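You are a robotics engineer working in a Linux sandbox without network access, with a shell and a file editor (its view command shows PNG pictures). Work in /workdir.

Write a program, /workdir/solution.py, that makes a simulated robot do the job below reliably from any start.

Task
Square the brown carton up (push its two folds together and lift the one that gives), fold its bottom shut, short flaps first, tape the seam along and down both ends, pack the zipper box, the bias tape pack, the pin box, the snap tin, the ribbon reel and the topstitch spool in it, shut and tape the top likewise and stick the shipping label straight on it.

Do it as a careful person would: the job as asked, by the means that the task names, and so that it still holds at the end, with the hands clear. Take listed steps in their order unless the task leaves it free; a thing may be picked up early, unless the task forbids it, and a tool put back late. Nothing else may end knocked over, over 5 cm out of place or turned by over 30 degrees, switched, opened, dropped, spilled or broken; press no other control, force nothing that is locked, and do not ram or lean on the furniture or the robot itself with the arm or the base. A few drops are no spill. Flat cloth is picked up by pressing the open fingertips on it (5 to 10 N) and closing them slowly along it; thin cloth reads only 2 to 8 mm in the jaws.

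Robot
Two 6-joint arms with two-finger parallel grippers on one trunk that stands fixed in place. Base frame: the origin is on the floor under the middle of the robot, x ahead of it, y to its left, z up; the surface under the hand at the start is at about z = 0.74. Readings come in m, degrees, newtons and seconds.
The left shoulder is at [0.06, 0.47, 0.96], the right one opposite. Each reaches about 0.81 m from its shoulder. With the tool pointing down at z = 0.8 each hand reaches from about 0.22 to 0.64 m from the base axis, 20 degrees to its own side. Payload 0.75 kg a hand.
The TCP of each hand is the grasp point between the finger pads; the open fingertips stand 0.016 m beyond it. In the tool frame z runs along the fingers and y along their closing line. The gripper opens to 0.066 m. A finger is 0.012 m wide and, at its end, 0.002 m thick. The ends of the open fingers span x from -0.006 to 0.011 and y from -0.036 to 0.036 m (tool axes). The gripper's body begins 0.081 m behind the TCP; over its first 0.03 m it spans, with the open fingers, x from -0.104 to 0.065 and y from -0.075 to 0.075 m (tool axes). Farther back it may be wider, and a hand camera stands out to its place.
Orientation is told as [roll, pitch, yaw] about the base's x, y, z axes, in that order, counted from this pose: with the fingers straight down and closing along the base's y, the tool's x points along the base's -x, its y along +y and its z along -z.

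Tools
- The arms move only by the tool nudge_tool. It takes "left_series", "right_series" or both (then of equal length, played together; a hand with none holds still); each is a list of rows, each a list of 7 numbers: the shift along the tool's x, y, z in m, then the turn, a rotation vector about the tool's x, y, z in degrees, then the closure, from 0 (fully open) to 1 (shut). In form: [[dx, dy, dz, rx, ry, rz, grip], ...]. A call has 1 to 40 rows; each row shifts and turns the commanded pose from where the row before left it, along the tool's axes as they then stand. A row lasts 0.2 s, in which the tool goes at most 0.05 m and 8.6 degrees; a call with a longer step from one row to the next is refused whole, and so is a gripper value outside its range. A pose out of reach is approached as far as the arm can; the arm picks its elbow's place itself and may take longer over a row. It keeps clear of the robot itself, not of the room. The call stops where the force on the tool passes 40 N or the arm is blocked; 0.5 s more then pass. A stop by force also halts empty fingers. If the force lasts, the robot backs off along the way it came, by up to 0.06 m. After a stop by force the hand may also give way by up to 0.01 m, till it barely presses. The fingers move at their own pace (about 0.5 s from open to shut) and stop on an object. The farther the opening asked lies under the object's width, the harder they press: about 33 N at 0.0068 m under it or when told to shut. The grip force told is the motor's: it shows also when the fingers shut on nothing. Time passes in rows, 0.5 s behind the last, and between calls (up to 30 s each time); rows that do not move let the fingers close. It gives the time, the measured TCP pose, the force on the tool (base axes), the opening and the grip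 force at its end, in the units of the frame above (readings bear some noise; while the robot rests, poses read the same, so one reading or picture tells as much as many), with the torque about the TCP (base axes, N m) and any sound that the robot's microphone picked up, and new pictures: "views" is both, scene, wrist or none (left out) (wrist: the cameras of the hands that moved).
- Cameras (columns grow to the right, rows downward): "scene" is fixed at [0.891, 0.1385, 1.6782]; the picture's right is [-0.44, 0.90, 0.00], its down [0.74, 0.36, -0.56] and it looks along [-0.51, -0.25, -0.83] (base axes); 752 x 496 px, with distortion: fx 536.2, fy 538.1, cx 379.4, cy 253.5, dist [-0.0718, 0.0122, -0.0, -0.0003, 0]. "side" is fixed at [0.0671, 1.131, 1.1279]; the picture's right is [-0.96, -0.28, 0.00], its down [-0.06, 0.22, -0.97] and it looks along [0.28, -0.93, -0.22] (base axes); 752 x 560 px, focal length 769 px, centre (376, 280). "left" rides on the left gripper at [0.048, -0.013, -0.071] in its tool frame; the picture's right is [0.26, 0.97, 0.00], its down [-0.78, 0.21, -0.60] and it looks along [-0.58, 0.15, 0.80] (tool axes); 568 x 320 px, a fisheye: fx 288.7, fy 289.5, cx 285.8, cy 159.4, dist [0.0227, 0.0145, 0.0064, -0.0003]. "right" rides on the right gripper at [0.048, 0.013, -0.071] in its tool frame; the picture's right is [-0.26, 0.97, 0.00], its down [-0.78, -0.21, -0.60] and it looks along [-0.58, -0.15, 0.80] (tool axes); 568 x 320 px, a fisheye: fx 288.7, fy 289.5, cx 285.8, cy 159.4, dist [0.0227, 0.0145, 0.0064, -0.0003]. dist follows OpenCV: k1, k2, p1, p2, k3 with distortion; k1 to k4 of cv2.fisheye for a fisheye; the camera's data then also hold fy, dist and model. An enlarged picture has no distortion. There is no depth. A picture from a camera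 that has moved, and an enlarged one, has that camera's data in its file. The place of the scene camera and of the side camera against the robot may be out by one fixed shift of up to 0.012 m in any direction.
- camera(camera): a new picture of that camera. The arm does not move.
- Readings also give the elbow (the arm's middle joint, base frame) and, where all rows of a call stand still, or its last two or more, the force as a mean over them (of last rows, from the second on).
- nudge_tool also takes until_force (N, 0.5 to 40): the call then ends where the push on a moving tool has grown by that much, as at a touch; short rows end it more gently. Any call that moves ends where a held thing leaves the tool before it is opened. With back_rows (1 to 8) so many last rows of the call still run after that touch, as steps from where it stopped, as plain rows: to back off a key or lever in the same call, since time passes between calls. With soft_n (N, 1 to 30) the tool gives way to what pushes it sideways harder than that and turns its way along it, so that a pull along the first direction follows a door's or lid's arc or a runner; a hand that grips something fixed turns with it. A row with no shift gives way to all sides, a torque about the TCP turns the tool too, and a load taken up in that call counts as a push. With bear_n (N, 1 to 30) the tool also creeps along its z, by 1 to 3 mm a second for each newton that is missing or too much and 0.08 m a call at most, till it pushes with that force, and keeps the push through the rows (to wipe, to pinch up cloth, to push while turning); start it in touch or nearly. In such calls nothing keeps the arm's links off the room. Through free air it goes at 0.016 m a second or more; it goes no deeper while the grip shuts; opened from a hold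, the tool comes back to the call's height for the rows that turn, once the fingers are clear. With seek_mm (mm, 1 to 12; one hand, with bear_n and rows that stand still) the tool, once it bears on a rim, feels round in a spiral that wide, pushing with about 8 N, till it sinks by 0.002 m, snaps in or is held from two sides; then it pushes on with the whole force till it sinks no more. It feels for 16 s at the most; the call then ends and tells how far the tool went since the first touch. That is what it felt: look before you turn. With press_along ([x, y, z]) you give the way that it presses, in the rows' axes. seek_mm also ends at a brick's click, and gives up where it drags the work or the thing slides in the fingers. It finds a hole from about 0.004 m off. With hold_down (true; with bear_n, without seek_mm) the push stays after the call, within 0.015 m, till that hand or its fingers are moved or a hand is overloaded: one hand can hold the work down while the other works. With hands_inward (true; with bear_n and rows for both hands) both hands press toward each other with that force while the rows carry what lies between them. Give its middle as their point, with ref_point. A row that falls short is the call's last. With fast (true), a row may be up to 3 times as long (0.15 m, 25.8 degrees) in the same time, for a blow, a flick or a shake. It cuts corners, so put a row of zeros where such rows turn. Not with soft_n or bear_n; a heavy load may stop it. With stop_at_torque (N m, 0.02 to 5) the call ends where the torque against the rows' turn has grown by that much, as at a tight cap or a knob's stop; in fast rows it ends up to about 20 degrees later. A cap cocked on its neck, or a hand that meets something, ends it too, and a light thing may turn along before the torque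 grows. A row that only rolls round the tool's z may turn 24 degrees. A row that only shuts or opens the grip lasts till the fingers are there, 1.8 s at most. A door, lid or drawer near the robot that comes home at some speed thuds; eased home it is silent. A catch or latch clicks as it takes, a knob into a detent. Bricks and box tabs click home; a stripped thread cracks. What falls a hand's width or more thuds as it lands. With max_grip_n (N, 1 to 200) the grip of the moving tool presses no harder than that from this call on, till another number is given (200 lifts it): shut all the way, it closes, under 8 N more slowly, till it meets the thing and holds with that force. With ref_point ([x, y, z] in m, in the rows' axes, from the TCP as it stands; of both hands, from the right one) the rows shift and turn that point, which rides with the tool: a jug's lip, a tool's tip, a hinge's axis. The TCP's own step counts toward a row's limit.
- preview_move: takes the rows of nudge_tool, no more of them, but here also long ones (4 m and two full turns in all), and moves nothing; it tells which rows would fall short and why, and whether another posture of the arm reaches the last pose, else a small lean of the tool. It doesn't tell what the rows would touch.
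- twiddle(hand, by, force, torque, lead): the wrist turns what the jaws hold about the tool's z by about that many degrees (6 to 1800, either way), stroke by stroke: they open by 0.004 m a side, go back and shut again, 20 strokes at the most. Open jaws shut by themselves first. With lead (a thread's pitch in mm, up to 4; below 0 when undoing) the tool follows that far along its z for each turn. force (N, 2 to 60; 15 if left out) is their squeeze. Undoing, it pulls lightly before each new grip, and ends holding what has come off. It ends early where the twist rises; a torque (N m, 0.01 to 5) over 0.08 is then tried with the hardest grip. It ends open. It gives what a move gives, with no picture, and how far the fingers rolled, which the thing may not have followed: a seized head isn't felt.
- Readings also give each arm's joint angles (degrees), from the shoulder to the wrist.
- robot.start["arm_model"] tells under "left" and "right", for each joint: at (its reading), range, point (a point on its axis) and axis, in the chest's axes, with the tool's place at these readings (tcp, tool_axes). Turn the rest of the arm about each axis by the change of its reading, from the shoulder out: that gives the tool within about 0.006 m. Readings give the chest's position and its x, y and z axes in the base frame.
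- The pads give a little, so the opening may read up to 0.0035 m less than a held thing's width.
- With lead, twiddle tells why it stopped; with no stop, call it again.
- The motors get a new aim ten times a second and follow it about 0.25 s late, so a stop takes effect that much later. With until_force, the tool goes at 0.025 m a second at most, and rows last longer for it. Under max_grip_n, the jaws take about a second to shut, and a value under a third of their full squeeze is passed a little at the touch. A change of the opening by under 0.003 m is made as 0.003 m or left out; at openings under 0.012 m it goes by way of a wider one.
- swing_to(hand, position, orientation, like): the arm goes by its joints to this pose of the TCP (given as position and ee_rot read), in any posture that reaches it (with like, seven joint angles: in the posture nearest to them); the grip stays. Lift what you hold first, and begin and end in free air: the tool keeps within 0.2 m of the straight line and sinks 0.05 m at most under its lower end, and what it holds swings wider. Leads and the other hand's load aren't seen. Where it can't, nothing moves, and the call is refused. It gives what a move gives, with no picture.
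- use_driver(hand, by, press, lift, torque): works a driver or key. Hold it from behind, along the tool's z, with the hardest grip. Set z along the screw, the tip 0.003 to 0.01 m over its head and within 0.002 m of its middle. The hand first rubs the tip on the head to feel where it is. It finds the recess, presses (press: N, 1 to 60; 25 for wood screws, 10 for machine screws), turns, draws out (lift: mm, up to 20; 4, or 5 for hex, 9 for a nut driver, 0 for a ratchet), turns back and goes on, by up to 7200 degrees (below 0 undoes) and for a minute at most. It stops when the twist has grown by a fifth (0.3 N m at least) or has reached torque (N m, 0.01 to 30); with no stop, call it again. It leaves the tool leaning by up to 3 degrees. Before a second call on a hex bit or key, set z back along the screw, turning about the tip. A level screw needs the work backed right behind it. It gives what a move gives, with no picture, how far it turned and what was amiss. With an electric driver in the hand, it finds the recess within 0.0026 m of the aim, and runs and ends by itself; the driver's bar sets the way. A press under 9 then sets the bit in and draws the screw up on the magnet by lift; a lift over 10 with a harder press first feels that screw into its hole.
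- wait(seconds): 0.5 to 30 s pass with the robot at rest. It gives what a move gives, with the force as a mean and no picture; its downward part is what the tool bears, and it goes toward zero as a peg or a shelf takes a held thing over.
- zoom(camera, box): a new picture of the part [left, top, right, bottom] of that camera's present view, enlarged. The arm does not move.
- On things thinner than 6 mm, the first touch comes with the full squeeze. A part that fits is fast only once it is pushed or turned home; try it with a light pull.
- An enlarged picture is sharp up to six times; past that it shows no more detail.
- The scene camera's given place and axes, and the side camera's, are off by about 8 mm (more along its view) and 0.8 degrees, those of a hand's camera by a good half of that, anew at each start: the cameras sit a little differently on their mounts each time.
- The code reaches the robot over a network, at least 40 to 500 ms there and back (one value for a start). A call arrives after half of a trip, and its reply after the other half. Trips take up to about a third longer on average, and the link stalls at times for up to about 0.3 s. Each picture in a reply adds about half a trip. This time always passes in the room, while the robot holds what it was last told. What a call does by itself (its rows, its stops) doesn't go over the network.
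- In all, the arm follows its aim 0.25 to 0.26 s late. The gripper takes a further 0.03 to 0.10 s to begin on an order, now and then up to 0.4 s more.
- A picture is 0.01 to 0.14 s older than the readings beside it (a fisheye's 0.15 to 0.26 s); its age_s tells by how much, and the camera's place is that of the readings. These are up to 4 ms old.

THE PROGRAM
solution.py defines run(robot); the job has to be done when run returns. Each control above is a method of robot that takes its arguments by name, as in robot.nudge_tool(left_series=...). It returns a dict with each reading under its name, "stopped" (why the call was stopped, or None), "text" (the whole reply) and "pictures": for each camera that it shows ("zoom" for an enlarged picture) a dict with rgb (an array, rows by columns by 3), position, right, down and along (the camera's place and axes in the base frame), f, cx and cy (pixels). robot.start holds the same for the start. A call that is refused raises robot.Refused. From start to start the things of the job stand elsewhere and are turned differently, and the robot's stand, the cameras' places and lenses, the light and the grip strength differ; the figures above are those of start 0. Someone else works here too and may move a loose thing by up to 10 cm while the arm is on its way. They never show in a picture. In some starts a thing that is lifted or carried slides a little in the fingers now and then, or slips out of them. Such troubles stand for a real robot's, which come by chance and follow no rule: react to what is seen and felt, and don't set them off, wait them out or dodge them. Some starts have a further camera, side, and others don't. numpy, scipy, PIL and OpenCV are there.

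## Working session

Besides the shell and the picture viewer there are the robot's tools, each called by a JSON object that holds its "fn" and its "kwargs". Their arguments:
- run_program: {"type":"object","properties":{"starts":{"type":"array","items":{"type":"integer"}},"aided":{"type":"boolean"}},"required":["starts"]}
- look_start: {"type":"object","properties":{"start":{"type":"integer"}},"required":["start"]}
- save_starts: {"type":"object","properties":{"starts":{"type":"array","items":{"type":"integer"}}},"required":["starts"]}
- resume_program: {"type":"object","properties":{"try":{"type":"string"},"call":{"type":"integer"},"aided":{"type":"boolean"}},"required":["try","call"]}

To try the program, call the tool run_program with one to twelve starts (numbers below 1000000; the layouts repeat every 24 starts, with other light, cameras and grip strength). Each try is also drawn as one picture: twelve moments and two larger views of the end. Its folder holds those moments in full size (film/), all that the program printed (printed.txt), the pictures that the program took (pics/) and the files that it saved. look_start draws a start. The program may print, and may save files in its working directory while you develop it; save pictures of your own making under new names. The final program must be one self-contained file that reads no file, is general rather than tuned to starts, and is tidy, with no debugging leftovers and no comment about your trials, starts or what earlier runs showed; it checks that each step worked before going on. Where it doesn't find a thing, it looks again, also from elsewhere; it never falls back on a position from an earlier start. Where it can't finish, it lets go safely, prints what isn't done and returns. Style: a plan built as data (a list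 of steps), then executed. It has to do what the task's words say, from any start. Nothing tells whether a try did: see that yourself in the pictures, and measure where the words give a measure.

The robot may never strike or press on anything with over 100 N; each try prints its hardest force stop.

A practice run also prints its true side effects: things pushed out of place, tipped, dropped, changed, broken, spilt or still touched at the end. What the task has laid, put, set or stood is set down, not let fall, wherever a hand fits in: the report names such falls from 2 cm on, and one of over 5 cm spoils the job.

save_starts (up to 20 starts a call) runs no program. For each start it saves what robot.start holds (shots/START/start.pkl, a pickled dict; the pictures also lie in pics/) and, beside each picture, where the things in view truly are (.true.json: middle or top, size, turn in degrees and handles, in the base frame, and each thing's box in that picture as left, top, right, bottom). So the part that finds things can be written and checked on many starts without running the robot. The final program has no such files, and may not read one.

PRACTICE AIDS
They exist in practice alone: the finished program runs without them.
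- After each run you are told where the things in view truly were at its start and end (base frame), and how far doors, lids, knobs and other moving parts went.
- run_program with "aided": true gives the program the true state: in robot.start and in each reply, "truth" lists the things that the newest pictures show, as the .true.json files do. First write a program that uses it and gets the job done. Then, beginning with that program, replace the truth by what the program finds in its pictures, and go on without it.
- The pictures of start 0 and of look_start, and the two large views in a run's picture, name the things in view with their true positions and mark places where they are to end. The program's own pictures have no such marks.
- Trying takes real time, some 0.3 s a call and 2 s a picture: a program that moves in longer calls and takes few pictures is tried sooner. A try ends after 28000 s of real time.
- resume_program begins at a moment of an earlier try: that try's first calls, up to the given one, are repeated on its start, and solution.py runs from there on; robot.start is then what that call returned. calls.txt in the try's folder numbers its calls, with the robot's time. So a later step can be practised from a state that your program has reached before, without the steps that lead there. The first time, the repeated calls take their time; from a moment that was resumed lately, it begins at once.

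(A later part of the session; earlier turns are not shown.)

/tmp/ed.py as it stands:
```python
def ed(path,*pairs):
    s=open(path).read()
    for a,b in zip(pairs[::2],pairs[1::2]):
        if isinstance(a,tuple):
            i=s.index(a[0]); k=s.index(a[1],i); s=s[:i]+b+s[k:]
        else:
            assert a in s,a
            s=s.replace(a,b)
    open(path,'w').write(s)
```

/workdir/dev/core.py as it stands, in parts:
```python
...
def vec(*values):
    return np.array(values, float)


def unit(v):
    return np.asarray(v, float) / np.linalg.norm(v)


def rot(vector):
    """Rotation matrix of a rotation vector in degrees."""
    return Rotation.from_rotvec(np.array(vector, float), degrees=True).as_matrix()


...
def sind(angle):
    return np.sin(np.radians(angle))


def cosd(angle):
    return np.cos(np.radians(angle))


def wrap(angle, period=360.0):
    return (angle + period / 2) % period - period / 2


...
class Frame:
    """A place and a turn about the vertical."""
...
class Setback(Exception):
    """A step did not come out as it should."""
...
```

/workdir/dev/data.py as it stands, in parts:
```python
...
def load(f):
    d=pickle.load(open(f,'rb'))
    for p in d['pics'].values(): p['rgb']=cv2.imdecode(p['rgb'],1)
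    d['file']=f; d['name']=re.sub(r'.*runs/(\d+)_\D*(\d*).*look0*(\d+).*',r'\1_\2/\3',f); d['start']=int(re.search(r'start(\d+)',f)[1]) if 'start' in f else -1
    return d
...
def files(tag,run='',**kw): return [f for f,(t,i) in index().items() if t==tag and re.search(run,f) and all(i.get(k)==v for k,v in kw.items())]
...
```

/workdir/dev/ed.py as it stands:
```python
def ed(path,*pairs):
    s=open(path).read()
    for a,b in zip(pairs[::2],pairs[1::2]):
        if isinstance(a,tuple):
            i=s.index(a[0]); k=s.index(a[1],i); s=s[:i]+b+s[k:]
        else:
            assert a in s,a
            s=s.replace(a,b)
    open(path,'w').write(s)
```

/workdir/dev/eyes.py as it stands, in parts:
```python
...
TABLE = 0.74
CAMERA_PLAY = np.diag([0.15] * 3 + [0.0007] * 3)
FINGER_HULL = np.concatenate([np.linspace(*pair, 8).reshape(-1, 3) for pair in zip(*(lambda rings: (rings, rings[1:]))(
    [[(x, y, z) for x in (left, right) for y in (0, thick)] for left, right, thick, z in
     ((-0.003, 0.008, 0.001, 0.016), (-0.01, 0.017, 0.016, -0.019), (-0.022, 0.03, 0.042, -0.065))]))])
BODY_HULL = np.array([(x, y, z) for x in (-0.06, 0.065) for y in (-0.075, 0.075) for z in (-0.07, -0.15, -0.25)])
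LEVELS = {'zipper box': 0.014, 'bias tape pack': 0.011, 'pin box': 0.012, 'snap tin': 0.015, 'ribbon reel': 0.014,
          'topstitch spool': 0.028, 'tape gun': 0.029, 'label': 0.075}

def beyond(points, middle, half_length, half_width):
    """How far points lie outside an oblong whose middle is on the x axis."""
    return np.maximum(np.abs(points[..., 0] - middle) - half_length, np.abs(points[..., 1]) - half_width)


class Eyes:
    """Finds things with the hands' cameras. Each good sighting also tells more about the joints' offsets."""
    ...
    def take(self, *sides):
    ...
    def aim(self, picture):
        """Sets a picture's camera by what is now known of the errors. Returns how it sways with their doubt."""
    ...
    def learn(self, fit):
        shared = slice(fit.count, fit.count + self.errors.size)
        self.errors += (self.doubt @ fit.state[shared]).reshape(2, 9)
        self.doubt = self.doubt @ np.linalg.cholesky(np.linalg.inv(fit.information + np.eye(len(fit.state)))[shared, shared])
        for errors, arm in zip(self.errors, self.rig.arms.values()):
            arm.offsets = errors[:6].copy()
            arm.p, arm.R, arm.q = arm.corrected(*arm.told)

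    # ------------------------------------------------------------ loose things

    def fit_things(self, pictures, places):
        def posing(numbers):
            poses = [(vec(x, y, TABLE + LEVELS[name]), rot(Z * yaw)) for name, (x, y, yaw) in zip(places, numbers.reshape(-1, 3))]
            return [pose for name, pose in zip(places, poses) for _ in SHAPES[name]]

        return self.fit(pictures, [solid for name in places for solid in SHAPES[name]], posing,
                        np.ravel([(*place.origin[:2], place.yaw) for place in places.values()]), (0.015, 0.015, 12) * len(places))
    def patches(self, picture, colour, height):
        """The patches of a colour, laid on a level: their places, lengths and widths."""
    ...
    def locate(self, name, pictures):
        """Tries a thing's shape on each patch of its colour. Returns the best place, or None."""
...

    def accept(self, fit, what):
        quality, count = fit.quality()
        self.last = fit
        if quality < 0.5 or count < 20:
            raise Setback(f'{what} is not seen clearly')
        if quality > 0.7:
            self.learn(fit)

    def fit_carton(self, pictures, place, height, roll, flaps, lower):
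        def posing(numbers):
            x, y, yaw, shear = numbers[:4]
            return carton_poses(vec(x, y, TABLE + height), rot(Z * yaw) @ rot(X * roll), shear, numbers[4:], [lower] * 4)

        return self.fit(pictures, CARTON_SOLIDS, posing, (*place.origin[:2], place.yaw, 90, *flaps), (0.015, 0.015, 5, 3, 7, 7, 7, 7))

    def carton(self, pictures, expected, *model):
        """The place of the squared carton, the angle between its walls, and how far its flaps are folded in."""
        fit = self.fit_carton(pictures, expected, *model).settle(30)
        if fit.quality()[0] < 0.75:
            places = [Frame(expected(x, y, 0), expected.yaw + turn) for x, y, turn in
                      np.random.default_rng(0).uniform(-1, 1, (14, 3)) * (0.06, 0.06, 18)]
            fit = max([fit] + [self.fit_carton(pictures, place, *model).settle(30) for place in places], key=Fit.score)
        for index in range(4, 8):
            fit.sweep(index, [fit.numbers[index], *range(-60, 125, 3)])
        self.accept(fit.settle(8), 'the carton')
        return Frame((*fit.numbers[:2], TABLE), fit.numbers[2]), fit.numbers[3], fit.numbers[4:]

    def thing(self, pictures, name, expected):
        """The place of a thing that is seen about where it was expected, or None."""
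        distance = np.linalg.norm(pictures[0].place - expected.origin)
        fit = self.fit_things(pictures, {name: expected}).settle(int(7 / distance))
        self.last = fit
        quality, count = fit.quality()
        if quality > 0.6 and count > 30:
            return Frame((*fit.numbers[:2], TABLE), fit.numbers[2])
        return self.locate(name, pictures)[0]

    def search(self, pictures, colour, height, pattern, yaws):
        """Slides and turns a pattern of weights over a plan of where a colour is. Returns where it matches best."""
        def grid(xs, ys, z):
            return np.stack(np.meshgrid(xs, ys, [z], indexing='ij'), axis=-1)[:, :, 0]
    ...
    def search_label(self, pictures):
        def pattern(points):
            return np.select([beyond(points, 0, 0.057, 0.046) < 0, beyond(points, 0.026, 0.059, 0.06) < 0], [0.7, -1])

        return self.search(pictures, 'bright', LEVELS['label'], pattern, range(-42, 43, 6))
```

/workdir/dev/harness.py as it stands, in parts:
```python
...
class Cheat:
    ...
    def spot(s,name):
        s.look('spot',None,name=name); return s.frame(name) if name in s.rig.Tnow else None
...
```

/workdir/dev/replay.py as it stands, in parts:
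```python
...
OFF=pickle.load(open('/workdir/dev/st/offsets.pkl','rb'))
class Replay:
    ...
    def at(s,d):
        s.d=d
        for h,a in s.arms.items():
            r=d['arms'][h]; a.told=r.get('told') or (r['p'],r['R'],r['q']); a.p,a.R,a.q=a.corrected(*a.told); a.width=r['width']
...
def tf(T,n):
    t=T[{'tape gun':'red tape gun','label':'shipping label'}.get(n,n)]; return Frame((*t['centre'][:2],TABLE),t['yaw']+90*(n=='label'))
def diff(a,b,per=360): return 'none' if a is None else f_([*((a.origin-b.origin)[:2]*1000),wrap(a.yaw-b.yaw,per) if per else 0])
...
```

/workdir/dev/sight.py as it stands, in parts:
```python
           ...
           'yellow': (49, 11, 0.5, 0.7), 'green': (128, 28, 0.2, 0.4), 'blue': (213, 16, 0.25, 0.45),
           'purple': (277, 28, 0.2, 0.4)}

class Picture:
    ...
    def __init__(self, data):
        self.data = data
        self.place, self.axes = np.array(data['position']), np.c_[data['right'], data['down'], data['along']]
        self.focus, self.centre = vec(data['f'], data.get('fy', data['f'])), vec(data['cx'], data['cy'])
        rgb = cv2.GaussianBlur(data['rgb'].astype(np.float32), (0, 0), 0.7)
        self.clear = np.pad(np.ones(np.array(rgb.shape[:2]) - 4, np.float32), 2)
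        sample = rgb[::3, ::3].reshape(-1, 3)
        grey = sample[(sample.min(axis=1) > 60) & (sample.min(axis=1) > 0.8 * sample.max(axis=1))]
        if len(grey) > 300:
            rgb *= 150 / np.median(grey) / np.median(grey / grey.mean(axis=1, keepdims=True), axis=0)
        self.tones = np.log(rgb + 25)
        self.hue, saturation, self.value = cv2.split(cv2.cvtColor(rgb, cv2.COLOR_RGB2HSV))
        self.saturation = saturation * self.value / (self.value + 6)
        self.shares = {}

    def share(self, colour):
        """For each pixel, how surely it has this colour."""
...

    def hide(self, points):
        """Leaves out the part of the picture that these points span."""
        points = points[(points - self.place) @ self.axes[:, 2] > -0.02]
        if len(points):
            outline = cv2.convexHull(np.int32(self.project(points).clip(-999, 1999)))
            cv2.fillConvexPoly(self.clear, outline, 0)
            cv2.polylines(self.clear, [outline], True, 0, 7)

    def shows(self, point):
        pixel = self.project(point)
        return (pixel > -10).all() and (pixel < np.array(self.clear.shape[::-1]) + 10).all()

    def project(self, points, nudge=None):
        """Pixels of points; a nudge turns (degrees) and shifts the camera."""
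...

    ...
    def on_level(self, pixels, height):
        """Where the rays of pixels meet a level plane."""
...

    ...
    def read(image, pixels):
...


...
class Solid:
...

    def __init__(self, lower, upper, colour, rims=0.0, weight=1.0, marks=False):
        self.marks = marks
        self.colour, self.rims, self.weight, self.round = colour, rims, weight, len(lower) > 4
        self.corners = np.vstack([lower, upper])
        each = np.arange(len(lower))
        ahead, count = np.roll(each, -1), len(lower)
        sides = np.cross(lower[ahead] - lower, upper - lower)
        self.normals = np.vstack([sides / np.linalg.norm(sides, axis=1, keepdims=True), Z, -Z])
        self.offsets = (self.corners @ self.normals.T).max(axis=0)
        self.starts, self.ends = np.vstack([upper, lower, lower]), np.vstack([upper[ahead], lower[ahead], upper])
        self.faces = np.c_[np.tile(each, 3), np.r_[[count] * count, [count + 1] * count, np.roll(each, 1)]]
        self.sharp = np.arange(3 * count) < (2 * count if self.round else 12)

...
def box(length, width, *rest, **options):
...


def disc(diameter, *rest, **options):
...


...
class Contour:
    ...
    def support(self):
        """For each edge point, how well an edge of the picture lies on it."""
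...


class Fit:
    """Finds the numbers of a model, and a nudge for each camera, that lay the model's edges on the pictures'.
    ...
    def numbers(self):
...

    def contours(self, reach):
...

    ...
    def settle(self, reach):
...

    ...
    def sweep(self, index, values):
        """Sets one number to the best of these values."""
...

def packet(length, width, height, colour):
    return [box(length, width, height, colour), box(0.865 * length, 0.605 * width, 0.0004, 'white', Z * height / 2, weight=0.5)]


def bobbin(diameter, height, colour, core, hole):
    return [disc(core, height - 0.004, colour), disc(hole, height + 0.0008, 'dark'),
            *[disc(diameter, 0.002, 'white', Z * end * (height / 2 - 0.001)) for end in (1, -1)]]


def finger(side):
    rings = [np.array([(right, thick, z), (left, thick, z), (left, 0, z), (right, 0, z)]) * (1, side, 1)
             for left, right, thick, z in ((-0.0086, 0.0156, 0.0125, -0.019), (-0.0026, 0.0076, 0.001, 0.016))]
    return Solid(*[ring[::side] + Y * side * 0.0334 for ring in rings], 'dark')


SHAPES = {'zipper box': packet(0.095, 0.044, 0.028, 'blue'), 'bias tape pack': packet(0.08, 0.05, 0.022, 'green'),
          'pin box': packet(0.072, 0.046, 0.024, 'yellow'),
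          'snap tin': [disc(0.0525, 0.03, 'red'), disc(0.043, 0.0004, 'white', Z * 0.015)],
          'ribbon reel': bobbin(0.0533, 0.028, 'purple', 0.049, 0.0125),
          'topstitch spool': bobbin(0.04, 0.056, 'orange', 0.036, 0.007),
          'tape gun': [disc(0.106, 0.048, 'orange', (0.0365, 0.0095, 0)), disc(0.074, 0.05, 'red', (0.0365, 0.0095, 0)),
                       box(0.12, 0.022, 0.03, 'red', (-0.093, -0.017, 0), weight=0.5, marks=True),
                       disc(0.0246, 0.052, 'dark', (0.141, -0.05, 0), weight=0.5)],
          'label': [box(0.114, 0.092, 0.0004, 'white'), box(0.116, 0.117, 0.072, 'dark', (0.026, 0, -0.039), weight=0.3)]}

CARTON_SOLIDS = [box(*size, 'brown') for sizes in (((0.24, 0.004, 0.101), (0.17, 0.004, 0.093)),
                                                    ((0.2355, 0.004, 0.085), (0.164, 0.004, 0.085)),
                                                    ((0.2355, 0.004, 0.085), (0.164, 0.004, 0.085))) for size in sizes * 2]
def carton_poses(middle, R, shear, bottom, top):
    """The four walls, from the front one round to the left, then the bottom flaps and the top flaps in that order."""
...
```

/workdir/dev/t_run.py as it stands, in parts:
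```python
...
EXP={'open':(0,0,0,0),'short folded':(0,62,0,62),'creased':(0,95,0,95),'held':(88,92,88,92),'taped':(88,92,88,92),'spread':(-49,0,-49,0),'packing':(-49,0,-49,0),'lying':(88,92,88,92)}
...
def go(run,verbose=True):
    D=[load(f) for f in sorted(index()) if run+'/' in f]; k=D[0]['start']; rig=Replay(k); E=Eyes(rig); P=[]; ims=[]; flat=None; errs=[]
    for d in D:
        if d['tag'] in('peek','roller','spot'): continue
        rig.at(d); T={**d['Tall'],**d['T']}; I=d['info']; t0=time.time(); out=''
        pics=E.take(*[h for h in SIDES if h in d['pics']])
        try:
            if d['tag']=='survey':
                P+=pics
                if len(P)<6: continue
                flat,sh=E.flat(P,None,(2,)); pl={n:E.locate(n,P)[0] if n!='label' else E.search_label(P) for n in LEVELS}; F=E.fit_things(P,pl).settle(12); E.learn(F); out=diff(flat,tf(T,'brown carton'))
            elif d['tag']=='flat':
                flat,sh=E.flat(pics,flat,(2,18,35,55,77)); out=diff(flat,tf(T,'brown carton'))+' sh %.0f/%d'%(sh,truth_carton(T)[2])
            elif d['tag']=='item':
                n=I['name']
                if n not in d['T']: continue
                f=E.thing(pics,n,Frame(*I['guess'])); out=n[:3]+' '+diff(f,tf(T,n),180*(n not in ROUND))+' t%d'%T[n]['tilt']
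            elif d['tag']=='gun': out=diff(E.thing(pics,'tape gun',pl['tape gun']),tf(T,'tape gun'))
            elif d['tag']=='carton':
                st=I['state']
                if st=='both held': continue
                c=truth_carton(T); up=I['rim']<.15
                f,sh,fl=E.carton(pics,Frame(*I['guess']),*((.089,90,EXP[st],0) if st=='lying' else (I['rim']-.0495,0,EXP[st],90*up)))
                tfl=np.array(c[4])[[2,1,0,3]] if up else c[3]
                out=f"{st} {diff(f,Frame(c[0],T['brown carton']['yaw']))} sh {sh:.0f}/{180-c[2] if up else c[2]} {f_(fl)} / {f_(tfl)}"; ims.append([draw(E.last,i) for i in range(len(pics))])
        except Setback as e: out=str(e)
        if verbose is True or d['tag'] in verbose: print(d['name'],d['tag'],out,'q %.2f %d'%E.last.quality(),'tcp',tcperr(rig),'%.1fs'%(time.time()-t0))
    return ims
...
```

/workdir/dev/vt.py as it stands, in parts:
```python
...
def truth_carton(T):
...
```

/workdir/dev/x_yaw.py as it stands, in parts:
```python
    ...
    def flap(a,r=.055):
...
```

```bash
cd /workdir/dev; python3 - <<'E'
s=open('eyes.py').read()
head=s[:s.index("    # ------------------------------------------------------------ loose things")]
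head=head.replace('''FINGER_HULL = np.concatenate([np.linspace(*pair, 8).reshape(-1, 3) for pair in zip(*(lambda rings: (rings, rings[1:]))(
    [[(x, y, z) for x in (left, right) for y in (0, thick)] for left, right, thick, z in
     ((-0.003, 0.008, 0.001, 0.016), (-0.01, 0.017, 0.016, -0.019), (-0.022, 0.03, 0.042, -0.065))]))])
''','''FINGER_HULL = np.array([(np.interp(z, (-0.065, -0.019, 0.016), xs), np.interp(z, (-0.065, -0.019, 0.016), ys), z)
                        for xs in ((-0.022, -0.01, -0.003), (0.03, 0.017, 0.008))
                        for ys in ((0, 0, 0), (0.042, 0.016, 0.001)) for z in np.linspace(-0.065, 0.016, 15)])
''')
i=head.index("LEVELS ="); k=head.index("def beyond")
head=head[:i]+"RAISED = {'tape gun': 0.029, 'label': 0.075}\n\n\n"+head[k:]
body='''    def accept(self, fit, what):
        quality, count = fit.quality()
        self.last = fit
        if quality < 0.5 or count < 20:
            raise Setback(f'{what} is not seen clearly')
        if quality > 0.7:
            self.learn(fit)

    def search(self, pictures, colour, height, pattern, yaws):
        """Slides and turns a pattern of weights over a plan of where a colour is. Returns where it matches best."""
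        def grid(xs, ys, z):
            return np.stack(np.meshgrid(xs, ys, [z], indexing='ij'), axis=-1)[:, :, 0]

        points, plan = grid(np.arange(0.1, 0.85, 0.005), np.arange(-0.7, 0.5, 0.005), TABLE + height), 0
        for picture in pictures:
            self.aim(picture)
            plan += picture.read((2 * picture.share(colour) - 1) * picture.clear, picture.project(points))
        around = grid(*[np.arange(-66, 67) * 0.005] * 2, 0)
        scores = np.array([cv2.filter2D(plan.clip(-1, 1), -1, np.float32(pattern(around @ rot(Z * yaw)))) for yaw in yaws])
        turn, row, column = np.unravel_index(scores.argmax(), scores.shape)
        return Frame(points[row, column], yaws[turn])

    # ------------------------------------------------------------ loose things

    def fit_things(self, pictures, places):
        def posing(numbers):
            return [(vec(x, y, place.origin[2]), rot(Z * yaw))
                    for (name, place), (x, y, yaw) in zip(places.items(), numbers.reshape(-1, 3)) for _ in SHAPES[name]]

        return self.fit(pictures, [solid for name in places for solid in SHAPES[name]], posing,
                        np.ravel([(*place.origin[:2], place.yaw) for place in places.values()]), (0.015, 0.015, 12) * len(places))

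    def try_place(self, pictures, name, guess):
        """Fits a thing's shape near a guess. Returns how surely it is there, and its place."""
        pictures = [picture for picture in pictures if picture.shows(guess.origin)] or pictures
        distance = np.linalg.norm(pictures[0].place - guess.origin)
        fit = self.fit_things(pictures, {name: guess}).settle(min(40, int(7 / distance)))
        quality, count = fit.quality()
        self.last = fit
        return quality * count / (count + 12), Frame((*fit.numbers[:2], guess.origin[2]), fit.numbers[2])

    def guesses(self, pictures, name, level):
        """Places for a thing, from the patches of its colour."""
        if name == 'label':
            yield self.search(pictures, 'bright', level - TABLE, lambda points: np.select(
                [beyond(points, 0, 0.057, 0.046) < 0, beyond(points, 0.026, 0.059, 0.06) < 0], [0.7, -1]), range(-42, 43, 6))
            return
        solid = SHAPES[name][0]
        middle, extent = solid.corners.mean(axis=0), np.ptp(solid.corners, axis=0)
        for picture in pictures:
            self.aim(picture)
            for outline in picture.patches(solid.colour):
                centre, size, yaw = cv2.minAreaRect(np.float32(picture.on_level(outline, level + middle[2])[:, :2]))
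                patch = Frame((*centre, level), wrap(yaw + 90 * (size[1] > size[0]), 180))
                if 0.45 * extent[:2].max() < max(size) < 1.3 * np.linalg.norm(extent) and 0.1 < centre[0] < 0.9:
                    yield Frame(patch(*-middle[:2], 0), patch.yaw)

    def thing(self, pictures, name, expected=None):
        """The place of a thing, looked for first where it is expected; None if it is not seen."""
        tries = [self.try_place(pictures, name, expected)] if expected else []
        if not tries or tries[0][0] < 0.55:
            level = expected.origin[2] if expected else TABLE + RAISED.get(name, 0)
            tries += [self.try_place(pictures, name, guess) for guess in self.guesses(pictures, name, level)]
        sureness, place = max(tries, key=lambda result: result[0], default=(0, None))
        self.sure = sureness
        return place if sureness > 0.42 else None

    def layout(self, pictures):
        """The places of all loose things that are seen."""
        places = {name: place for name in SHAPES if (place := self.thing(pictures, name))}
        if places:
            fit = self.fit_things(pictures, places).settle(12)
            self.learn(fit)
            for place, (x, y, yaw) in zip(places.values(), fit.numbers.reshape(-1, 3)):
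                place.__init__((x, y, place.origin[2]), yaw)
        return places

    def is_bare(self, pictures, spot, radius):
        """Whether nothing but table top is seen around a spot."""
        points = spot + radius * np.array([(x, y, 0) for x in np.linspace(-1, 1, 13) for y in np.linspace(-1, 1, 13)])
        seen = plain = 0
        for picture in pictures:
            pixels = picture.project(points[None])
            clear = picture.read(picture.clear, pixels)
            top = np.maximum(picture.share('white'), picture.share('wood')) * (picture.value > 75)
            seen, plain = seen + clear, plain + clear * picture.read(top, pixels)
        return np.mean(seen > 0.5) > 0.5 and np.sum(plain < 0.3 * seen) < 4

    # ------------------------------------------------------------ the carton

    def fit_flat(self, pictures, flat, shear):
        def posing(numbers):
            x, y, yaw, opened = numbers[:4]
            place = Frame((x, y, TABLE), yaw)
            return carton_poses(place(0.085 * cosd(opened), 0, 0.004 + 0.085 * sind(opened)), place.R @ rot(X * 90), opened,
                                numbers[4:], np.zeros(4))

        return self.fit(pictures, CARTON_SOLIDS, posing, (*flat.origin[:2], flat.yaw, shear, 0, 0, 0, 0),
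                        (0.02, 0.02, 5, 8 if shear > 5 else 2, 1, 2, 2, 2))

    def flat(self, pictures, expected, shears):
        """The place of the lying carton's lower wall, and how far the carton stands open."""
        def pattern(points):
            out = beyond(points, 0.085, 0.207, 0.134)
            return np.select([out < -0.025, out < 0, out < 0.025], [0.3, 1, -1])

        places = [self.search(pictures, 'brown', 0.008, pattern, range(-135, -44, 3))] + [expected] * bool(expected)
        fit = max((self.fit_flat(pictures, place, shear).settle(30) for place in places for shear in shears), key=Fit.score)
        self.accept(fit, 'the lying carton')
        return Frame((*fit.numbers[:2], TABLE), fit.numbers[2]), fit.numbers[3]

    def carton(self, pictures, expected, middle, roll, flaps, lower, loose):
        """The place of the squared carton, the angle between its walls, and how far its upper flaps are folded in.

        The flaps named by `loose` may be far from the angles given."""
        def posing(numbers):
            place = Frame((*numbers[:2], TABLE), numbers[2])
            return carton_poses(place(*middle), place.R @ rot(X * roll), numbers[3], numbers[4:], [lower] * 4)

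        def fit_at(place):
            return self.fit(pictures, CARTON_SOLIDS, posing, (*place.origin[:2], place.yaw, 90, *flaps),
                            (0.015, 0.015, 5, 3, *[7 if index in loose else 1.5 for index in range(4)])).settle(30)

        fit = fit_at(expected)
        if fit.quality()[0] < 0.75:
            tries = np.random.default_rng(0).uniform(-1, 1, (16, 3)) * (0.07, 0.07, 18)
            fit = max([fit] + [fit_at(Frame(expected(x, y, 0), expected.yaw + turn)) for x, y, turn in tries], key=Fit.score)
        for index in loose:
            fit.sweep(4 + index, [fit.numbers[4 + index], *range(-60, 125, 3)])
        self.accept(fit.settle(8), 'the carton')
        return Frame((*fit.numbers[:2], TABLE), fit.numbers[2]), fit.numbers[3], fit.numbers[4:]

    def taped(self, pictures, points, across, outward):
        """For each point on the carton, how much richer in colour it is than the card on both sides; nan if unseen."""
        band = points[:, None] + across * vec(-0.014, -0.009, 0.009, 0.014, -0.046, -0.038, 0.038, 0.046)[:, None]
        gains = np.full(len(points), np.nan)
        for picture in pictures:
            self.aim(picture)
            pixels = picture.project(band)
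            seen = (picture.read(picture.clear, pixels) > 0.9) & (unit(picture.place - points.mean(axis=0)) @ outward > 0.3)
            richness = np.where(seen, picture.read(picture.richness, pixels), np.nan)
            for index in np.flatnonzero(seen[:, :4].all(axis=1) & seen[:, 4:].any(axis=1)):
                gains[index] = np.fmax(gains[index], np.median(richness[index, :4]) - np.nanmedian(richness[index, 4:]))
        return gains
'''
open('eyes.py','w').write(head+body)
from ed import ed
ed('sight.py',
", weight=1.0, marks=False):\n        self.marks = marks\n",", weight=1.0):\n",
"'purple': (277, 28, 0.2, 0.4)}","'purple': (277, 28, 0.2, 0.4), 'wood': (36, 20, 0.05, 0.15)}",
"        self.shares = {}\n","        self.richness, self.shares = np.log((rgb[..., 0] + 6) / (rgb[..., 2] + 6)), {}\n",
"    def hide(",'''    def patches(self, colour):
        """The outlines of the patches of a colour."""
        mask = cv2.morphologyEx(np.uint8(self.share(colour) * self.clear > 0.5), cv2.MORPH_CLOSE, np.ones((3, 3)))
        outlines = cv2.findContours(mask, cv2.RETR_EXTERNAL, cv2.CHAIN_APPROX_NONE)[0]
        return [outline[:, 0] for outline in outlines if len(outline) > 14]

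    def hide(''',
("def packet(","def finger("),'''def packet(length, width, height, colour):
    return [box(length, width, height, colour, Z * height / 2),
            box(0.865 * length, 0.605 * width, 0.0004, 'white', Z * height, weight=0.5)]


def bobbin(diameter, height, colour, core, hole):
    return [disc(core, height - 0.004, colour, Z * height / 2), disc(hole, height + 0.0004, 'dark', Z * height / 2),
            disc(diameter, 0.002, 'white', Z * 0.001, weight=0.4), disc(diameter, 0.002, 'white', Z * (height - 0.001))]


''',
"[disc(0.0525, 0.03, 'red'), disc(0.043, 0.0004, 'white', Z * 0.015)]","[disc(0.0525, 0.03, 'red', Z * 0.015), disc(0.043, 0.0004, 'white', Z * 0.03)]",
("          'tape gun': [","          'label':"),'''          'tape gun': [box(0.12, 0.022, 0.03, 'red', (-0.093, -0.017, 0), weight=0.5),
                       disc(0.106, 0.048, 'orange', (0.0365, 0.0095, 0)), disc(0.074, 0.05, 'red', (0.0365, 0.0095, 0)),
                       disc(0.0246, 0.052, 'dark', (0.141, -0.05, 0), weight=0.5)],
''')
ed('replay.py',"Frame((*t['centre'][:2],TABLE),","Frame((*t['centre'][:2],TABLE+RAISED.get(n,0)),")
ed('t_run.py',
"pl={n:E.locate(n,P)[0] if n!='label' else E.search_label(P) for n in LEVELS}; F=E.fit_things(P,pl).settle(12); E.learn(F); out=diff(flat,tf(T,'brown carton'))",
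"pl=E.layout(P); out=diff(flat,tf(T,'brown carton'))+' '+' '.join(n[:3]+':'+diff(pl.get(n),tf(T,n),0) for n in SHAPES)+'\\n'+'\\n'.join(''.join('.#'[not E.is_bare(P,vec(x,y,TABLE),.05)] for y in np.arange(.74,.1,-.02)) for x in (.5,.44,.38,.32))",
"+' t%d'%T[n]['tilt']","+' t%d sure %.2f'%(T[n]['tilt'],E.sure)",
"*((.089,90,EXP[st],0) if st=='lying' else (I['rim']-.0495,0,EXP[st],90*up)))",
"*((vec(0,-.044,.089),90,EXP[st],0,()) if st=='lying' else (Z*(I['rim']-.0495),0,EXP[st],90*up,() if st=='taped' else (0,2) if st=='held' else range(4))))",
"                tfl=","""                if st=='taped':
                    print(E.taped(pics,np.array([f(x,0,I['rim']+.004) for x in np.arange(-.11,.12,.02)]),f.R@Y,Z),E.taped(pics,np.array([f(-.124,0,I['rim']-z) for z in np.arange(.005,.08,.01)]),f.R@Y,-f.R@X))
                tfl=""")
E
export OMP_NUM_THREADS=1 OPENBLAS_NUM_THREADS=1; (for r in 073_start20 072_start10 072_start4; do python3 t_run.py $r survey,carton; done > /tmp/a.txt 2>&1 &  for r in 073_start13 073_start6 073_start2 072_start16 073_start9 070_start23; do python3 t_run.py $r survey,item | grep -v 't0 sure 0.[6-9]' | sed 's/tcp.*//'; done > /tmp/b.txt 2>&1; wait); cat /tmp/a.txt /tmp/b.txt
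```

```text
073_20/9 survey 0,1,0 zip:0,2,0 bia:0,0,0 pin:0,0,0 sna:1,1,0 rib:0,1,0 top:0,1,0 tap:0,-2,0 lab:0,0,0
................######..........
................######.##.#.....
................######.####.....
................############..## q 0.94 112 tcp 3.6 7.0 1.5 2.4 2.2s
073_20/154 carton open -1,-1,-1 sh 89/88.9 -1,18,-1,-6 / 0,18,-1,-7 q 0.88 437 tcp 1.9 2.2 1.5 2.5 3.0s
073_20/162 carton short folded 0,-1,-1 sh 88/87.6 -1,55,-2,57 / -1,55,-2,58 q 0.89 435 tcp 2.1 2.4 1.8 3.4 3.2s
073_20/181 carton creased -1,-1,0 sh 88/87.7 -1,85,0,91 / -1,87,0,92 q 0.86 421 tcp 1.9 2.6 1.9 3.8 3.4s
073_20/203 carton held -1,-2,0 sh 87/87.7 90,91,89,92 / 90,90,89,90 q 0.86 308 tcp 1.8 2.4 1.7 3.8 2.1s
[0.88 0.9  0.91 0.96 0.95 0.96 0.97 0.97 0.98 0.98 0.94 0.99] [ 0.71  0.75  0.63  0.48 -0.01  0.    0.02   nan]
073_20/297 carton taped 0,-2,-1 sh 88/87.8 88,92,87,92 / 90,90,90,90 q 0.81 335 tcp 1.9 2.7 1.8 4.1 0.3s
073_20/316 carton lying 34,31,-1 sh 88/87.8 88,92,88,92 / 90,90,90,90 q 0.92 219 tcp 1.8 2.9 1.6 4.1 2.2s
073_20/329 carton open -1,-1,0 sh 92/92.2 -2,0,2,13 / -1,1,1,12 q 0.93 396 tcp 1.8 3.6 2.0 4.0 2.9s
073_20/339 carton open 1,-1,0 sh 92/92.2 0,1,1,11 / 0,1,1,12 q 0.91 380 tcp 1.8 3.8 2.0 3.7 2.7s
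073_20/349 carton open 0,0,0 sh 92/92.2 0,1,1,12 / 0,1,1,12 q 0.91 392 tcp 1.9 4.1 1.9 3.4 2.8s
073_20/363 carton spread 0,0,0 sh 92/92.2 -44,1,-46,12 / -46,1,-46,12 q 0.92 413 tcp 2.0 4.5 2.2 3.5 2.8s
073_20/395 carton packing -3,-3,0 sh 92/92.2 -47,0,-44,14 / -46,1,-46,12 q 0.92 209 tcp 1.8 4.5 2.2 3.5 1.8s
073_20/443 carton packing -1,-1,0 sh 91/92.2 -46,1,-43,81 / -46,1,-45,47 q 0.83 225 tcp 1.7 4.5 2.4 3.7 3.3s
073_20/474 carton packing -2,1,0 sh 92/92.2 -50,0,-49,47 / -45,1,-50,47 q 0.81 188 tcp 1.6 4.5 2.5 3.6 3.4s
073_20/504 carton packing -2,-1,0 sh 92/92.2 -46,0,-49,46 / -45,1,-50,47 q 0.81 239 tcp 1.5 4.4 2.3 3.4 3.7s
072_10/9 survey 4,-2,0 zip:2,-3,0 bia:1,-3,0 pin:1,-3,0 sna:2,-3,0 rib:1,-3,0 top:1,-3,0 tap:3,-4,0 lab:-1,-2,0
................######..........
................######..#####..#
................######.#########
................######..######## q 0.94 109 tcp 6.0 12.4 1.3 6.8 2.2s
072_10/303 carton open 3,-4,-1 sh 91/91.2 1,19,0,-6 / 0,19,0,-7 q 0.83 397 tcp 4.5 7.3 1.5 5.7 3.0s
072_10/311 carton short folded 2,-4,0 sh 88/87.7 0,56,-2,54 / -1,55,-2,56 q 0.91 392 tcp 4.2 6.6 1.7 5.9 3.0s
072_10/328 carton creased 2,-3,0 sh 88/87.7 -1,86,0,83 / -1,87,0,85 q 0.88 415 tcp 4.0 6.2 2.0 5.8 3.1s
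072_10/350 carton held 2,-3,0 sh 88/88.1 86,92,89,92 / 86,91,90,90 q 0.86 329 tcp 4.3 6.5 2.2 5.2 1.9s
[-0.01 -0.01  0.   -0.01 -0.01  0.    0.93  0.92  0.94  0.04  0.01  0.94] [-0.02 -0.01 -0.   -0.01 -0.02 -0.   -0.   -0.01]
072_10/444 carton taped 3,-5,0 sh 87/87.8 88,92,88,92 / 90,90,90,90 q 0.89 355 tcp 4.3 6.5 2.3 5.5 0.2s
072_10/463 carton lying 22,36,-1 sh 88/87.7 88,92,88,92 / 90,90,90,90 q 0.92 272 tcp 4.5 7.1 2.6 5.7 0.2s
072_4/9 survey -3,1,1 zip:-1,-1,0 bia:0,-2,0 pin:-1,-1,0 sna:0,-2,0 rib:0,-1,0 top:0,-1,0 tap:3,-2,0 lab:-1,-1,0
.....................######.....
.....................######.....
.....................######.....
.....................########### q 0.93 91 tcp 1.7 2.5 3.4 6.6 2.7s
072_4/152 carton open 1,-2,0 sh 86/85.7 1,19,0,-6 / 1,19,0,-6 q 0.87 413 tcp 1.3 4.7 2.1 6.4 3.3s
072_4/160 carton short folded 3,-2,0 sh 88/87.7 -1,56,-2,12 / -2,56,-1,56 q 0.86 422 tcp 1.5 5.1 2.0 6.0 3.0s
072_4/177 carton creased 2,-2,0 sh 88/87.6 -1,74,0,105 / -1,76,-1,106 q 0.84 436 tcp 1.6 6.0 1.8 5.6 3.1s
072_4/199 carton held 3,-1,0 sh 91/91.0 0,92,17,92 / 0,78,17,85 q 0.82 229 tcp 3.3 6.4 1.4 4.8 3.9s
072_4/300 carton the carton is not seen clearly q 0.30 346 tcp 3.3 6.4 1.4 4.8 2.3s
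073_13/9 survey 0,1,0 zip:-4,2,0 bia:-2,3,0 pin:-2,1,0 sna:-3,2,0 rib:-5,3,0 top:-4,3,0 tap:2,0,0 lab:-4,3,0
................######..........
................######...#######
................#######...######
................###########..... q 0.93 117 
073_6/9 survey -1,-6,-1 zip:3,0,0 bia:1,-1,0 pin:1,0,0 sna:2,-2,0 rib:1,-3,0 top:2,-1,0 tap:-4,-2,0 lab:2,-1,0
.....................######....#
.....................######.....
.....................######.....
.....................########### q 0.90 115 
073_6/16 item top 5,-4,0 t0 sure 0.48 q 0.56 66 
073_6/118 item rib 4,-3,0 t0 sure 0.48 q 0.21 50 
073_2/9 survey 4,2,0 zip:-5,1,0 bia:-1,2,0 pin:-1,0,0 sna:-3,5,0 rib:-1,4,0 top:-2,3,0 tap:8,3,0 lab:-2,6,0
.....#####.........#############
...................#####........
...................#####.#####.#
...................############. q 0.92 104 
073_2/59 item rib none t90 sure 0.22 q 0.27 56 
073_2/66 item rib none t90 sure 0.23 q 0.28 56 
073_2/73 item rib none t90 sure 0.20 q 0.24 57 
073_2/80 item rib none t90 sure 0.26 q 0.30 53 
073_2/88 item rib none t90 sure 0.21 q 0.26 55 
073_2/95 item rib none t90 sure 0.26 q 0.31 54 
073_2/102 item rib none t90 sure 0.24 q 0.29 55 
073_2/109 item rib none t90 sure 0.25 q 0.30 55 
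073_2/116 item rib none t90 sure 0.23 q 0.28 55 
073_2/123 item rib none t90 sure 0.20 q 0.21 53 
073_2/146 item rib none t90 sure 0.18 q 0.20 53 
073_2/153 item rib none t90 sure 0.26 q 0.32 53 
073_2/160 item rib none t90 sure 0.28 q 0.35 53 
073_2/167 item rib none t90 sure 0.28 q 0.35 55 
073_2/175 item rib none t90 sure 0.21 q 0.23 58 
073_2/182 item rib none t90 sure 0.17 q 0.18 58 
072_16/9 survey 9,3,0 zip:6,1,0 bia:7,2,0 pin:7,3,0 sna:6,2,0 rib:7,3,0 top:7,4,0 tap:9,1,0 lab:6,3,0
................######..........
................################
................################
................##############.. q 0.93 117 
072_16/44 item top 5,3,0 t0 sure 0.55 q 0.63 61 
[0.9  0.9  0.94 0.91 0.94 0.93 0.94 0.9  0.9  0.92 0.9  0.99] [ 0.94  0.91  0.89  0.8   0.01 -0.    0.02  0.03]
073_9/9 survey 2,-3,0 zip:0,-2,0 bia:1,-3,0 pin:0,-2,0 sna:1,-4,0 rib:1,-3,0 top:0,-2,0 tap:0,-4,0 lab:-1,-2,0
.....................######.....
.....................######.....
.....................##########.
.....................##########. q 0.92 131 
073_9/16 item rib 1,-2,0 t0 sure 0.58 q 0.71 54 
070_23/9 survey -6,1,0 zip:-4,0,0 bia:-4,-1,0 pin:-3,0,0 sna:-3,0,0 rib:-4,-1,0 top:-3,0,0 tap:-7,-3,0 lab:-5,-2,0
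..............##########.....###
..............##########....####
..............######............
###############################. q 0.97 104 
[0.88 0.89 0.93 0.91 0.92 0.94 0.91 0.91 0.92 0.91 0.94 1.  ] [0.1  0.03 0.97 0.97 0.99 0.89 0.04 0.02]
```

```bash
cd /workdir/dev; cat > t_flap.py <<'E'
from t_run import *
import eyes
# all carton looks with truth-calibrated cameras: sweep score variants
res=[]
for f in files('carton','07[23]'):
    d=load(f); st=d['info']['state']
    if st in('both held','lying','taped'): continue
    k=d['start']; rig=Replay(k); E=Eyes(rig); T={**d['Tall'],**d['T']}
    E.errors=np.array([OFF[k,h][:9] for h in SIDES]); E.doubt*=.15
    for h,a in rig.arms.items(): a.offsets=OFF[k,h][:6]
    rig.at(d); P=E.take(*[h for h in SIDES if h in d['pics']]); c=truth_carton(T); up=d['info']['rim']<.15; tfl=np.array(c[4])[[2,1,0,3]] if up else np.array(c[3])
    E.learn=lambda f:None
    try: E.carton(P,Frame(c[0]*(1,1,0)+Z*TABLE,T['brown carton']['yaw']),Z*(d['info']['rim']-.0495),0,tfl,90*up,())
    except Setback: continue
    F=E.last
    for i in ((0,2) if st=='held' else range(4)):
        g=F.guess[4+i],F.state[4+i]; prof=[]
        for a in range(-60,125,3):
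            F.guess[4+i],F.state[4+i]=a,0; cs=F.contours(3)
            w=np.concatenate([x.weight for x in cs]); s=np.concatenate([np.minimum(1,x.support()/.4) for x in cs]); fr=np.concatenate([x.free for x in cs])
            prof.append((w@s,w.sum(),(w*fr)@s,(w*fr).sum()))
        F.guess[4+i],F.state[4+i]=g; res.append((d['name'],st,i,tfl[i],np.array(prof)))
pickle.dump(res,open('/tmp/flap.pkl','wb'))
E
export OMP_NUM_THREADS=1 OPENBLAS_NUM_THREADS=1; python3 t_flap.py; cat > /tmp/t.py <<'E'
import pickle,numpy as np
res=pickle.load(open('/tmp/flap.pkl','rb')); A=np.arange(-60,125,3); print(len(res))
for a,b in ((.35,.35),(.5,.5),(.65,.65),(.8,.8),(.8,.5),(.9,.4),(.8,.65),(.7,.4)):
    bad=[];mar=[]
    for n,st,i,t,p in res:
        s=p[:,0]-a*p[:,3]-b*(p[:,1]-p[:,3]); near=np.abs(A-t)<8; m=s[near].max()-s[np.abs(A-t)>12].max(); mar.append(m)
        if m<0: bad.append(f'{n}:{st[:4]}{i} {t}->{A[s.argmax()]} {m:.1f}')
    print(a,b,np.percentile(mar,[5,15,50]).round(1),len(bad),bad[:7])
E
python3 /tmp/t.py
```

```text
142
0.35 0.35 [-0.   5.4 20.3] 8 ['072_16/150:crea1 87.3->117 -1.5', '072_16/305:open3 13.6->3 -2.4', '072_16/329:spre2 -28.5->81 -6.6', '072_16/329:spre3 13.9->-3 -19.7', '072_4/160:shor3 56.0->9 -7.2', '073_16/148:crea1 87.4->111 -2.5', '073_20/443:pack0 -45.6->-57 -0.0']
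0.5 0.5 [ 0.2  5.7 19. ] 7 ['072_16/295:open3 13.6->57 -1.2', '072_16/329:spre2 -28.5->81 -5.4', '072_16/329:spre3 13.9->-3 -18.3', '072_4/160:shor3 56.0->12 -5.7', '073_16/148:crea3 80.6->0 -0.2', '073_20/443:pack0 -45.6->-57 -0.0', '073_20/443:pack3 47.2->81 -0.2']
0.65 0.65 [ 0.2  5.6 17.9] 6 ['072_16/295:open3 13.6->57 -3.2', '072_16/329:spre2 -28.5->81 -4.1', '072_16/329:spre3 13.9->-3 -17.0', '072_4/160:shor3 56.0->12 -4.4', '073_16/148:crea3 80.6->0 -0.7', '073_20/443:pack0 -45.6->-57 -0.0']
0.8 0.8 [-0.5  4.3 15.6] 10 ['072_10/328:crea3 84.7->27 -5.4', '072_16/150:crea3 91.9->3 -1.2', '072_16/295:open3 13.6->60 -5.3', '072_16/329:spre2 -28.5->81 -2.9', '072_16/329:spre3 13.9->-3 -15.6', '072_4/160:shor3 56.0->12 -3.0', '072_4/177:crea3 105.9->12 -0.6']
0.8 0.5 [ 2.4  5.9 19.7] 5 ['072_16/295:open3 13.6->60 -2.2', '072_16/329:spre2 -28.5->0 -2.3', '072_16/329:spre3 13.9->-3 -14.1', '072_4/160:shor3 56.0->12 -7.8', '073_20/443:pack0 -45.6->-57 -0.0']
0.9 0.4 [ 1.1  6.  20.6] 6 ['072_16/295:open3 13.6->60 -1.5', '072_16/329:spre2 -28.5->0 -4.2', '072_16/329:spre3 13.9->-3 -12.2', '072_4/160:shor3 56.0->12 -10.1', '073_20/203:held0 90.3->105 -1.8', '073_20/443:pack0 -45.6->-57 -0.0']
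0.8 0.65 [ 0.8  5.1 19.5] 6 ['072_16/150:crea3 91.9->3 -0.3', '072_16/295:open3 13.6->60 -3.8', '072_16/329:spre2 -28.5->81 -2.2', '072_16/329:spre3 13.9->-3 -14.9', '072_4/160:shor3 56.0->12 -5.4', '073_20/443:pack0 -45.6->-57 -0.0']
0.7 0.4 [ 1.6  6.2 20.1] 6 ['072_16/295:open3 13.6->57 -0.7', '072_16/329:spre2 -28.5->81 -2.3', '072_16/329:spre3 13.9->-3 -15.0', '072_4/160:shor3 56.0->12 -8.7', '073_20/203:held0 90.3->105 -0.2', '073_20/443:pack0 -45.6->-57 -0.0']
```

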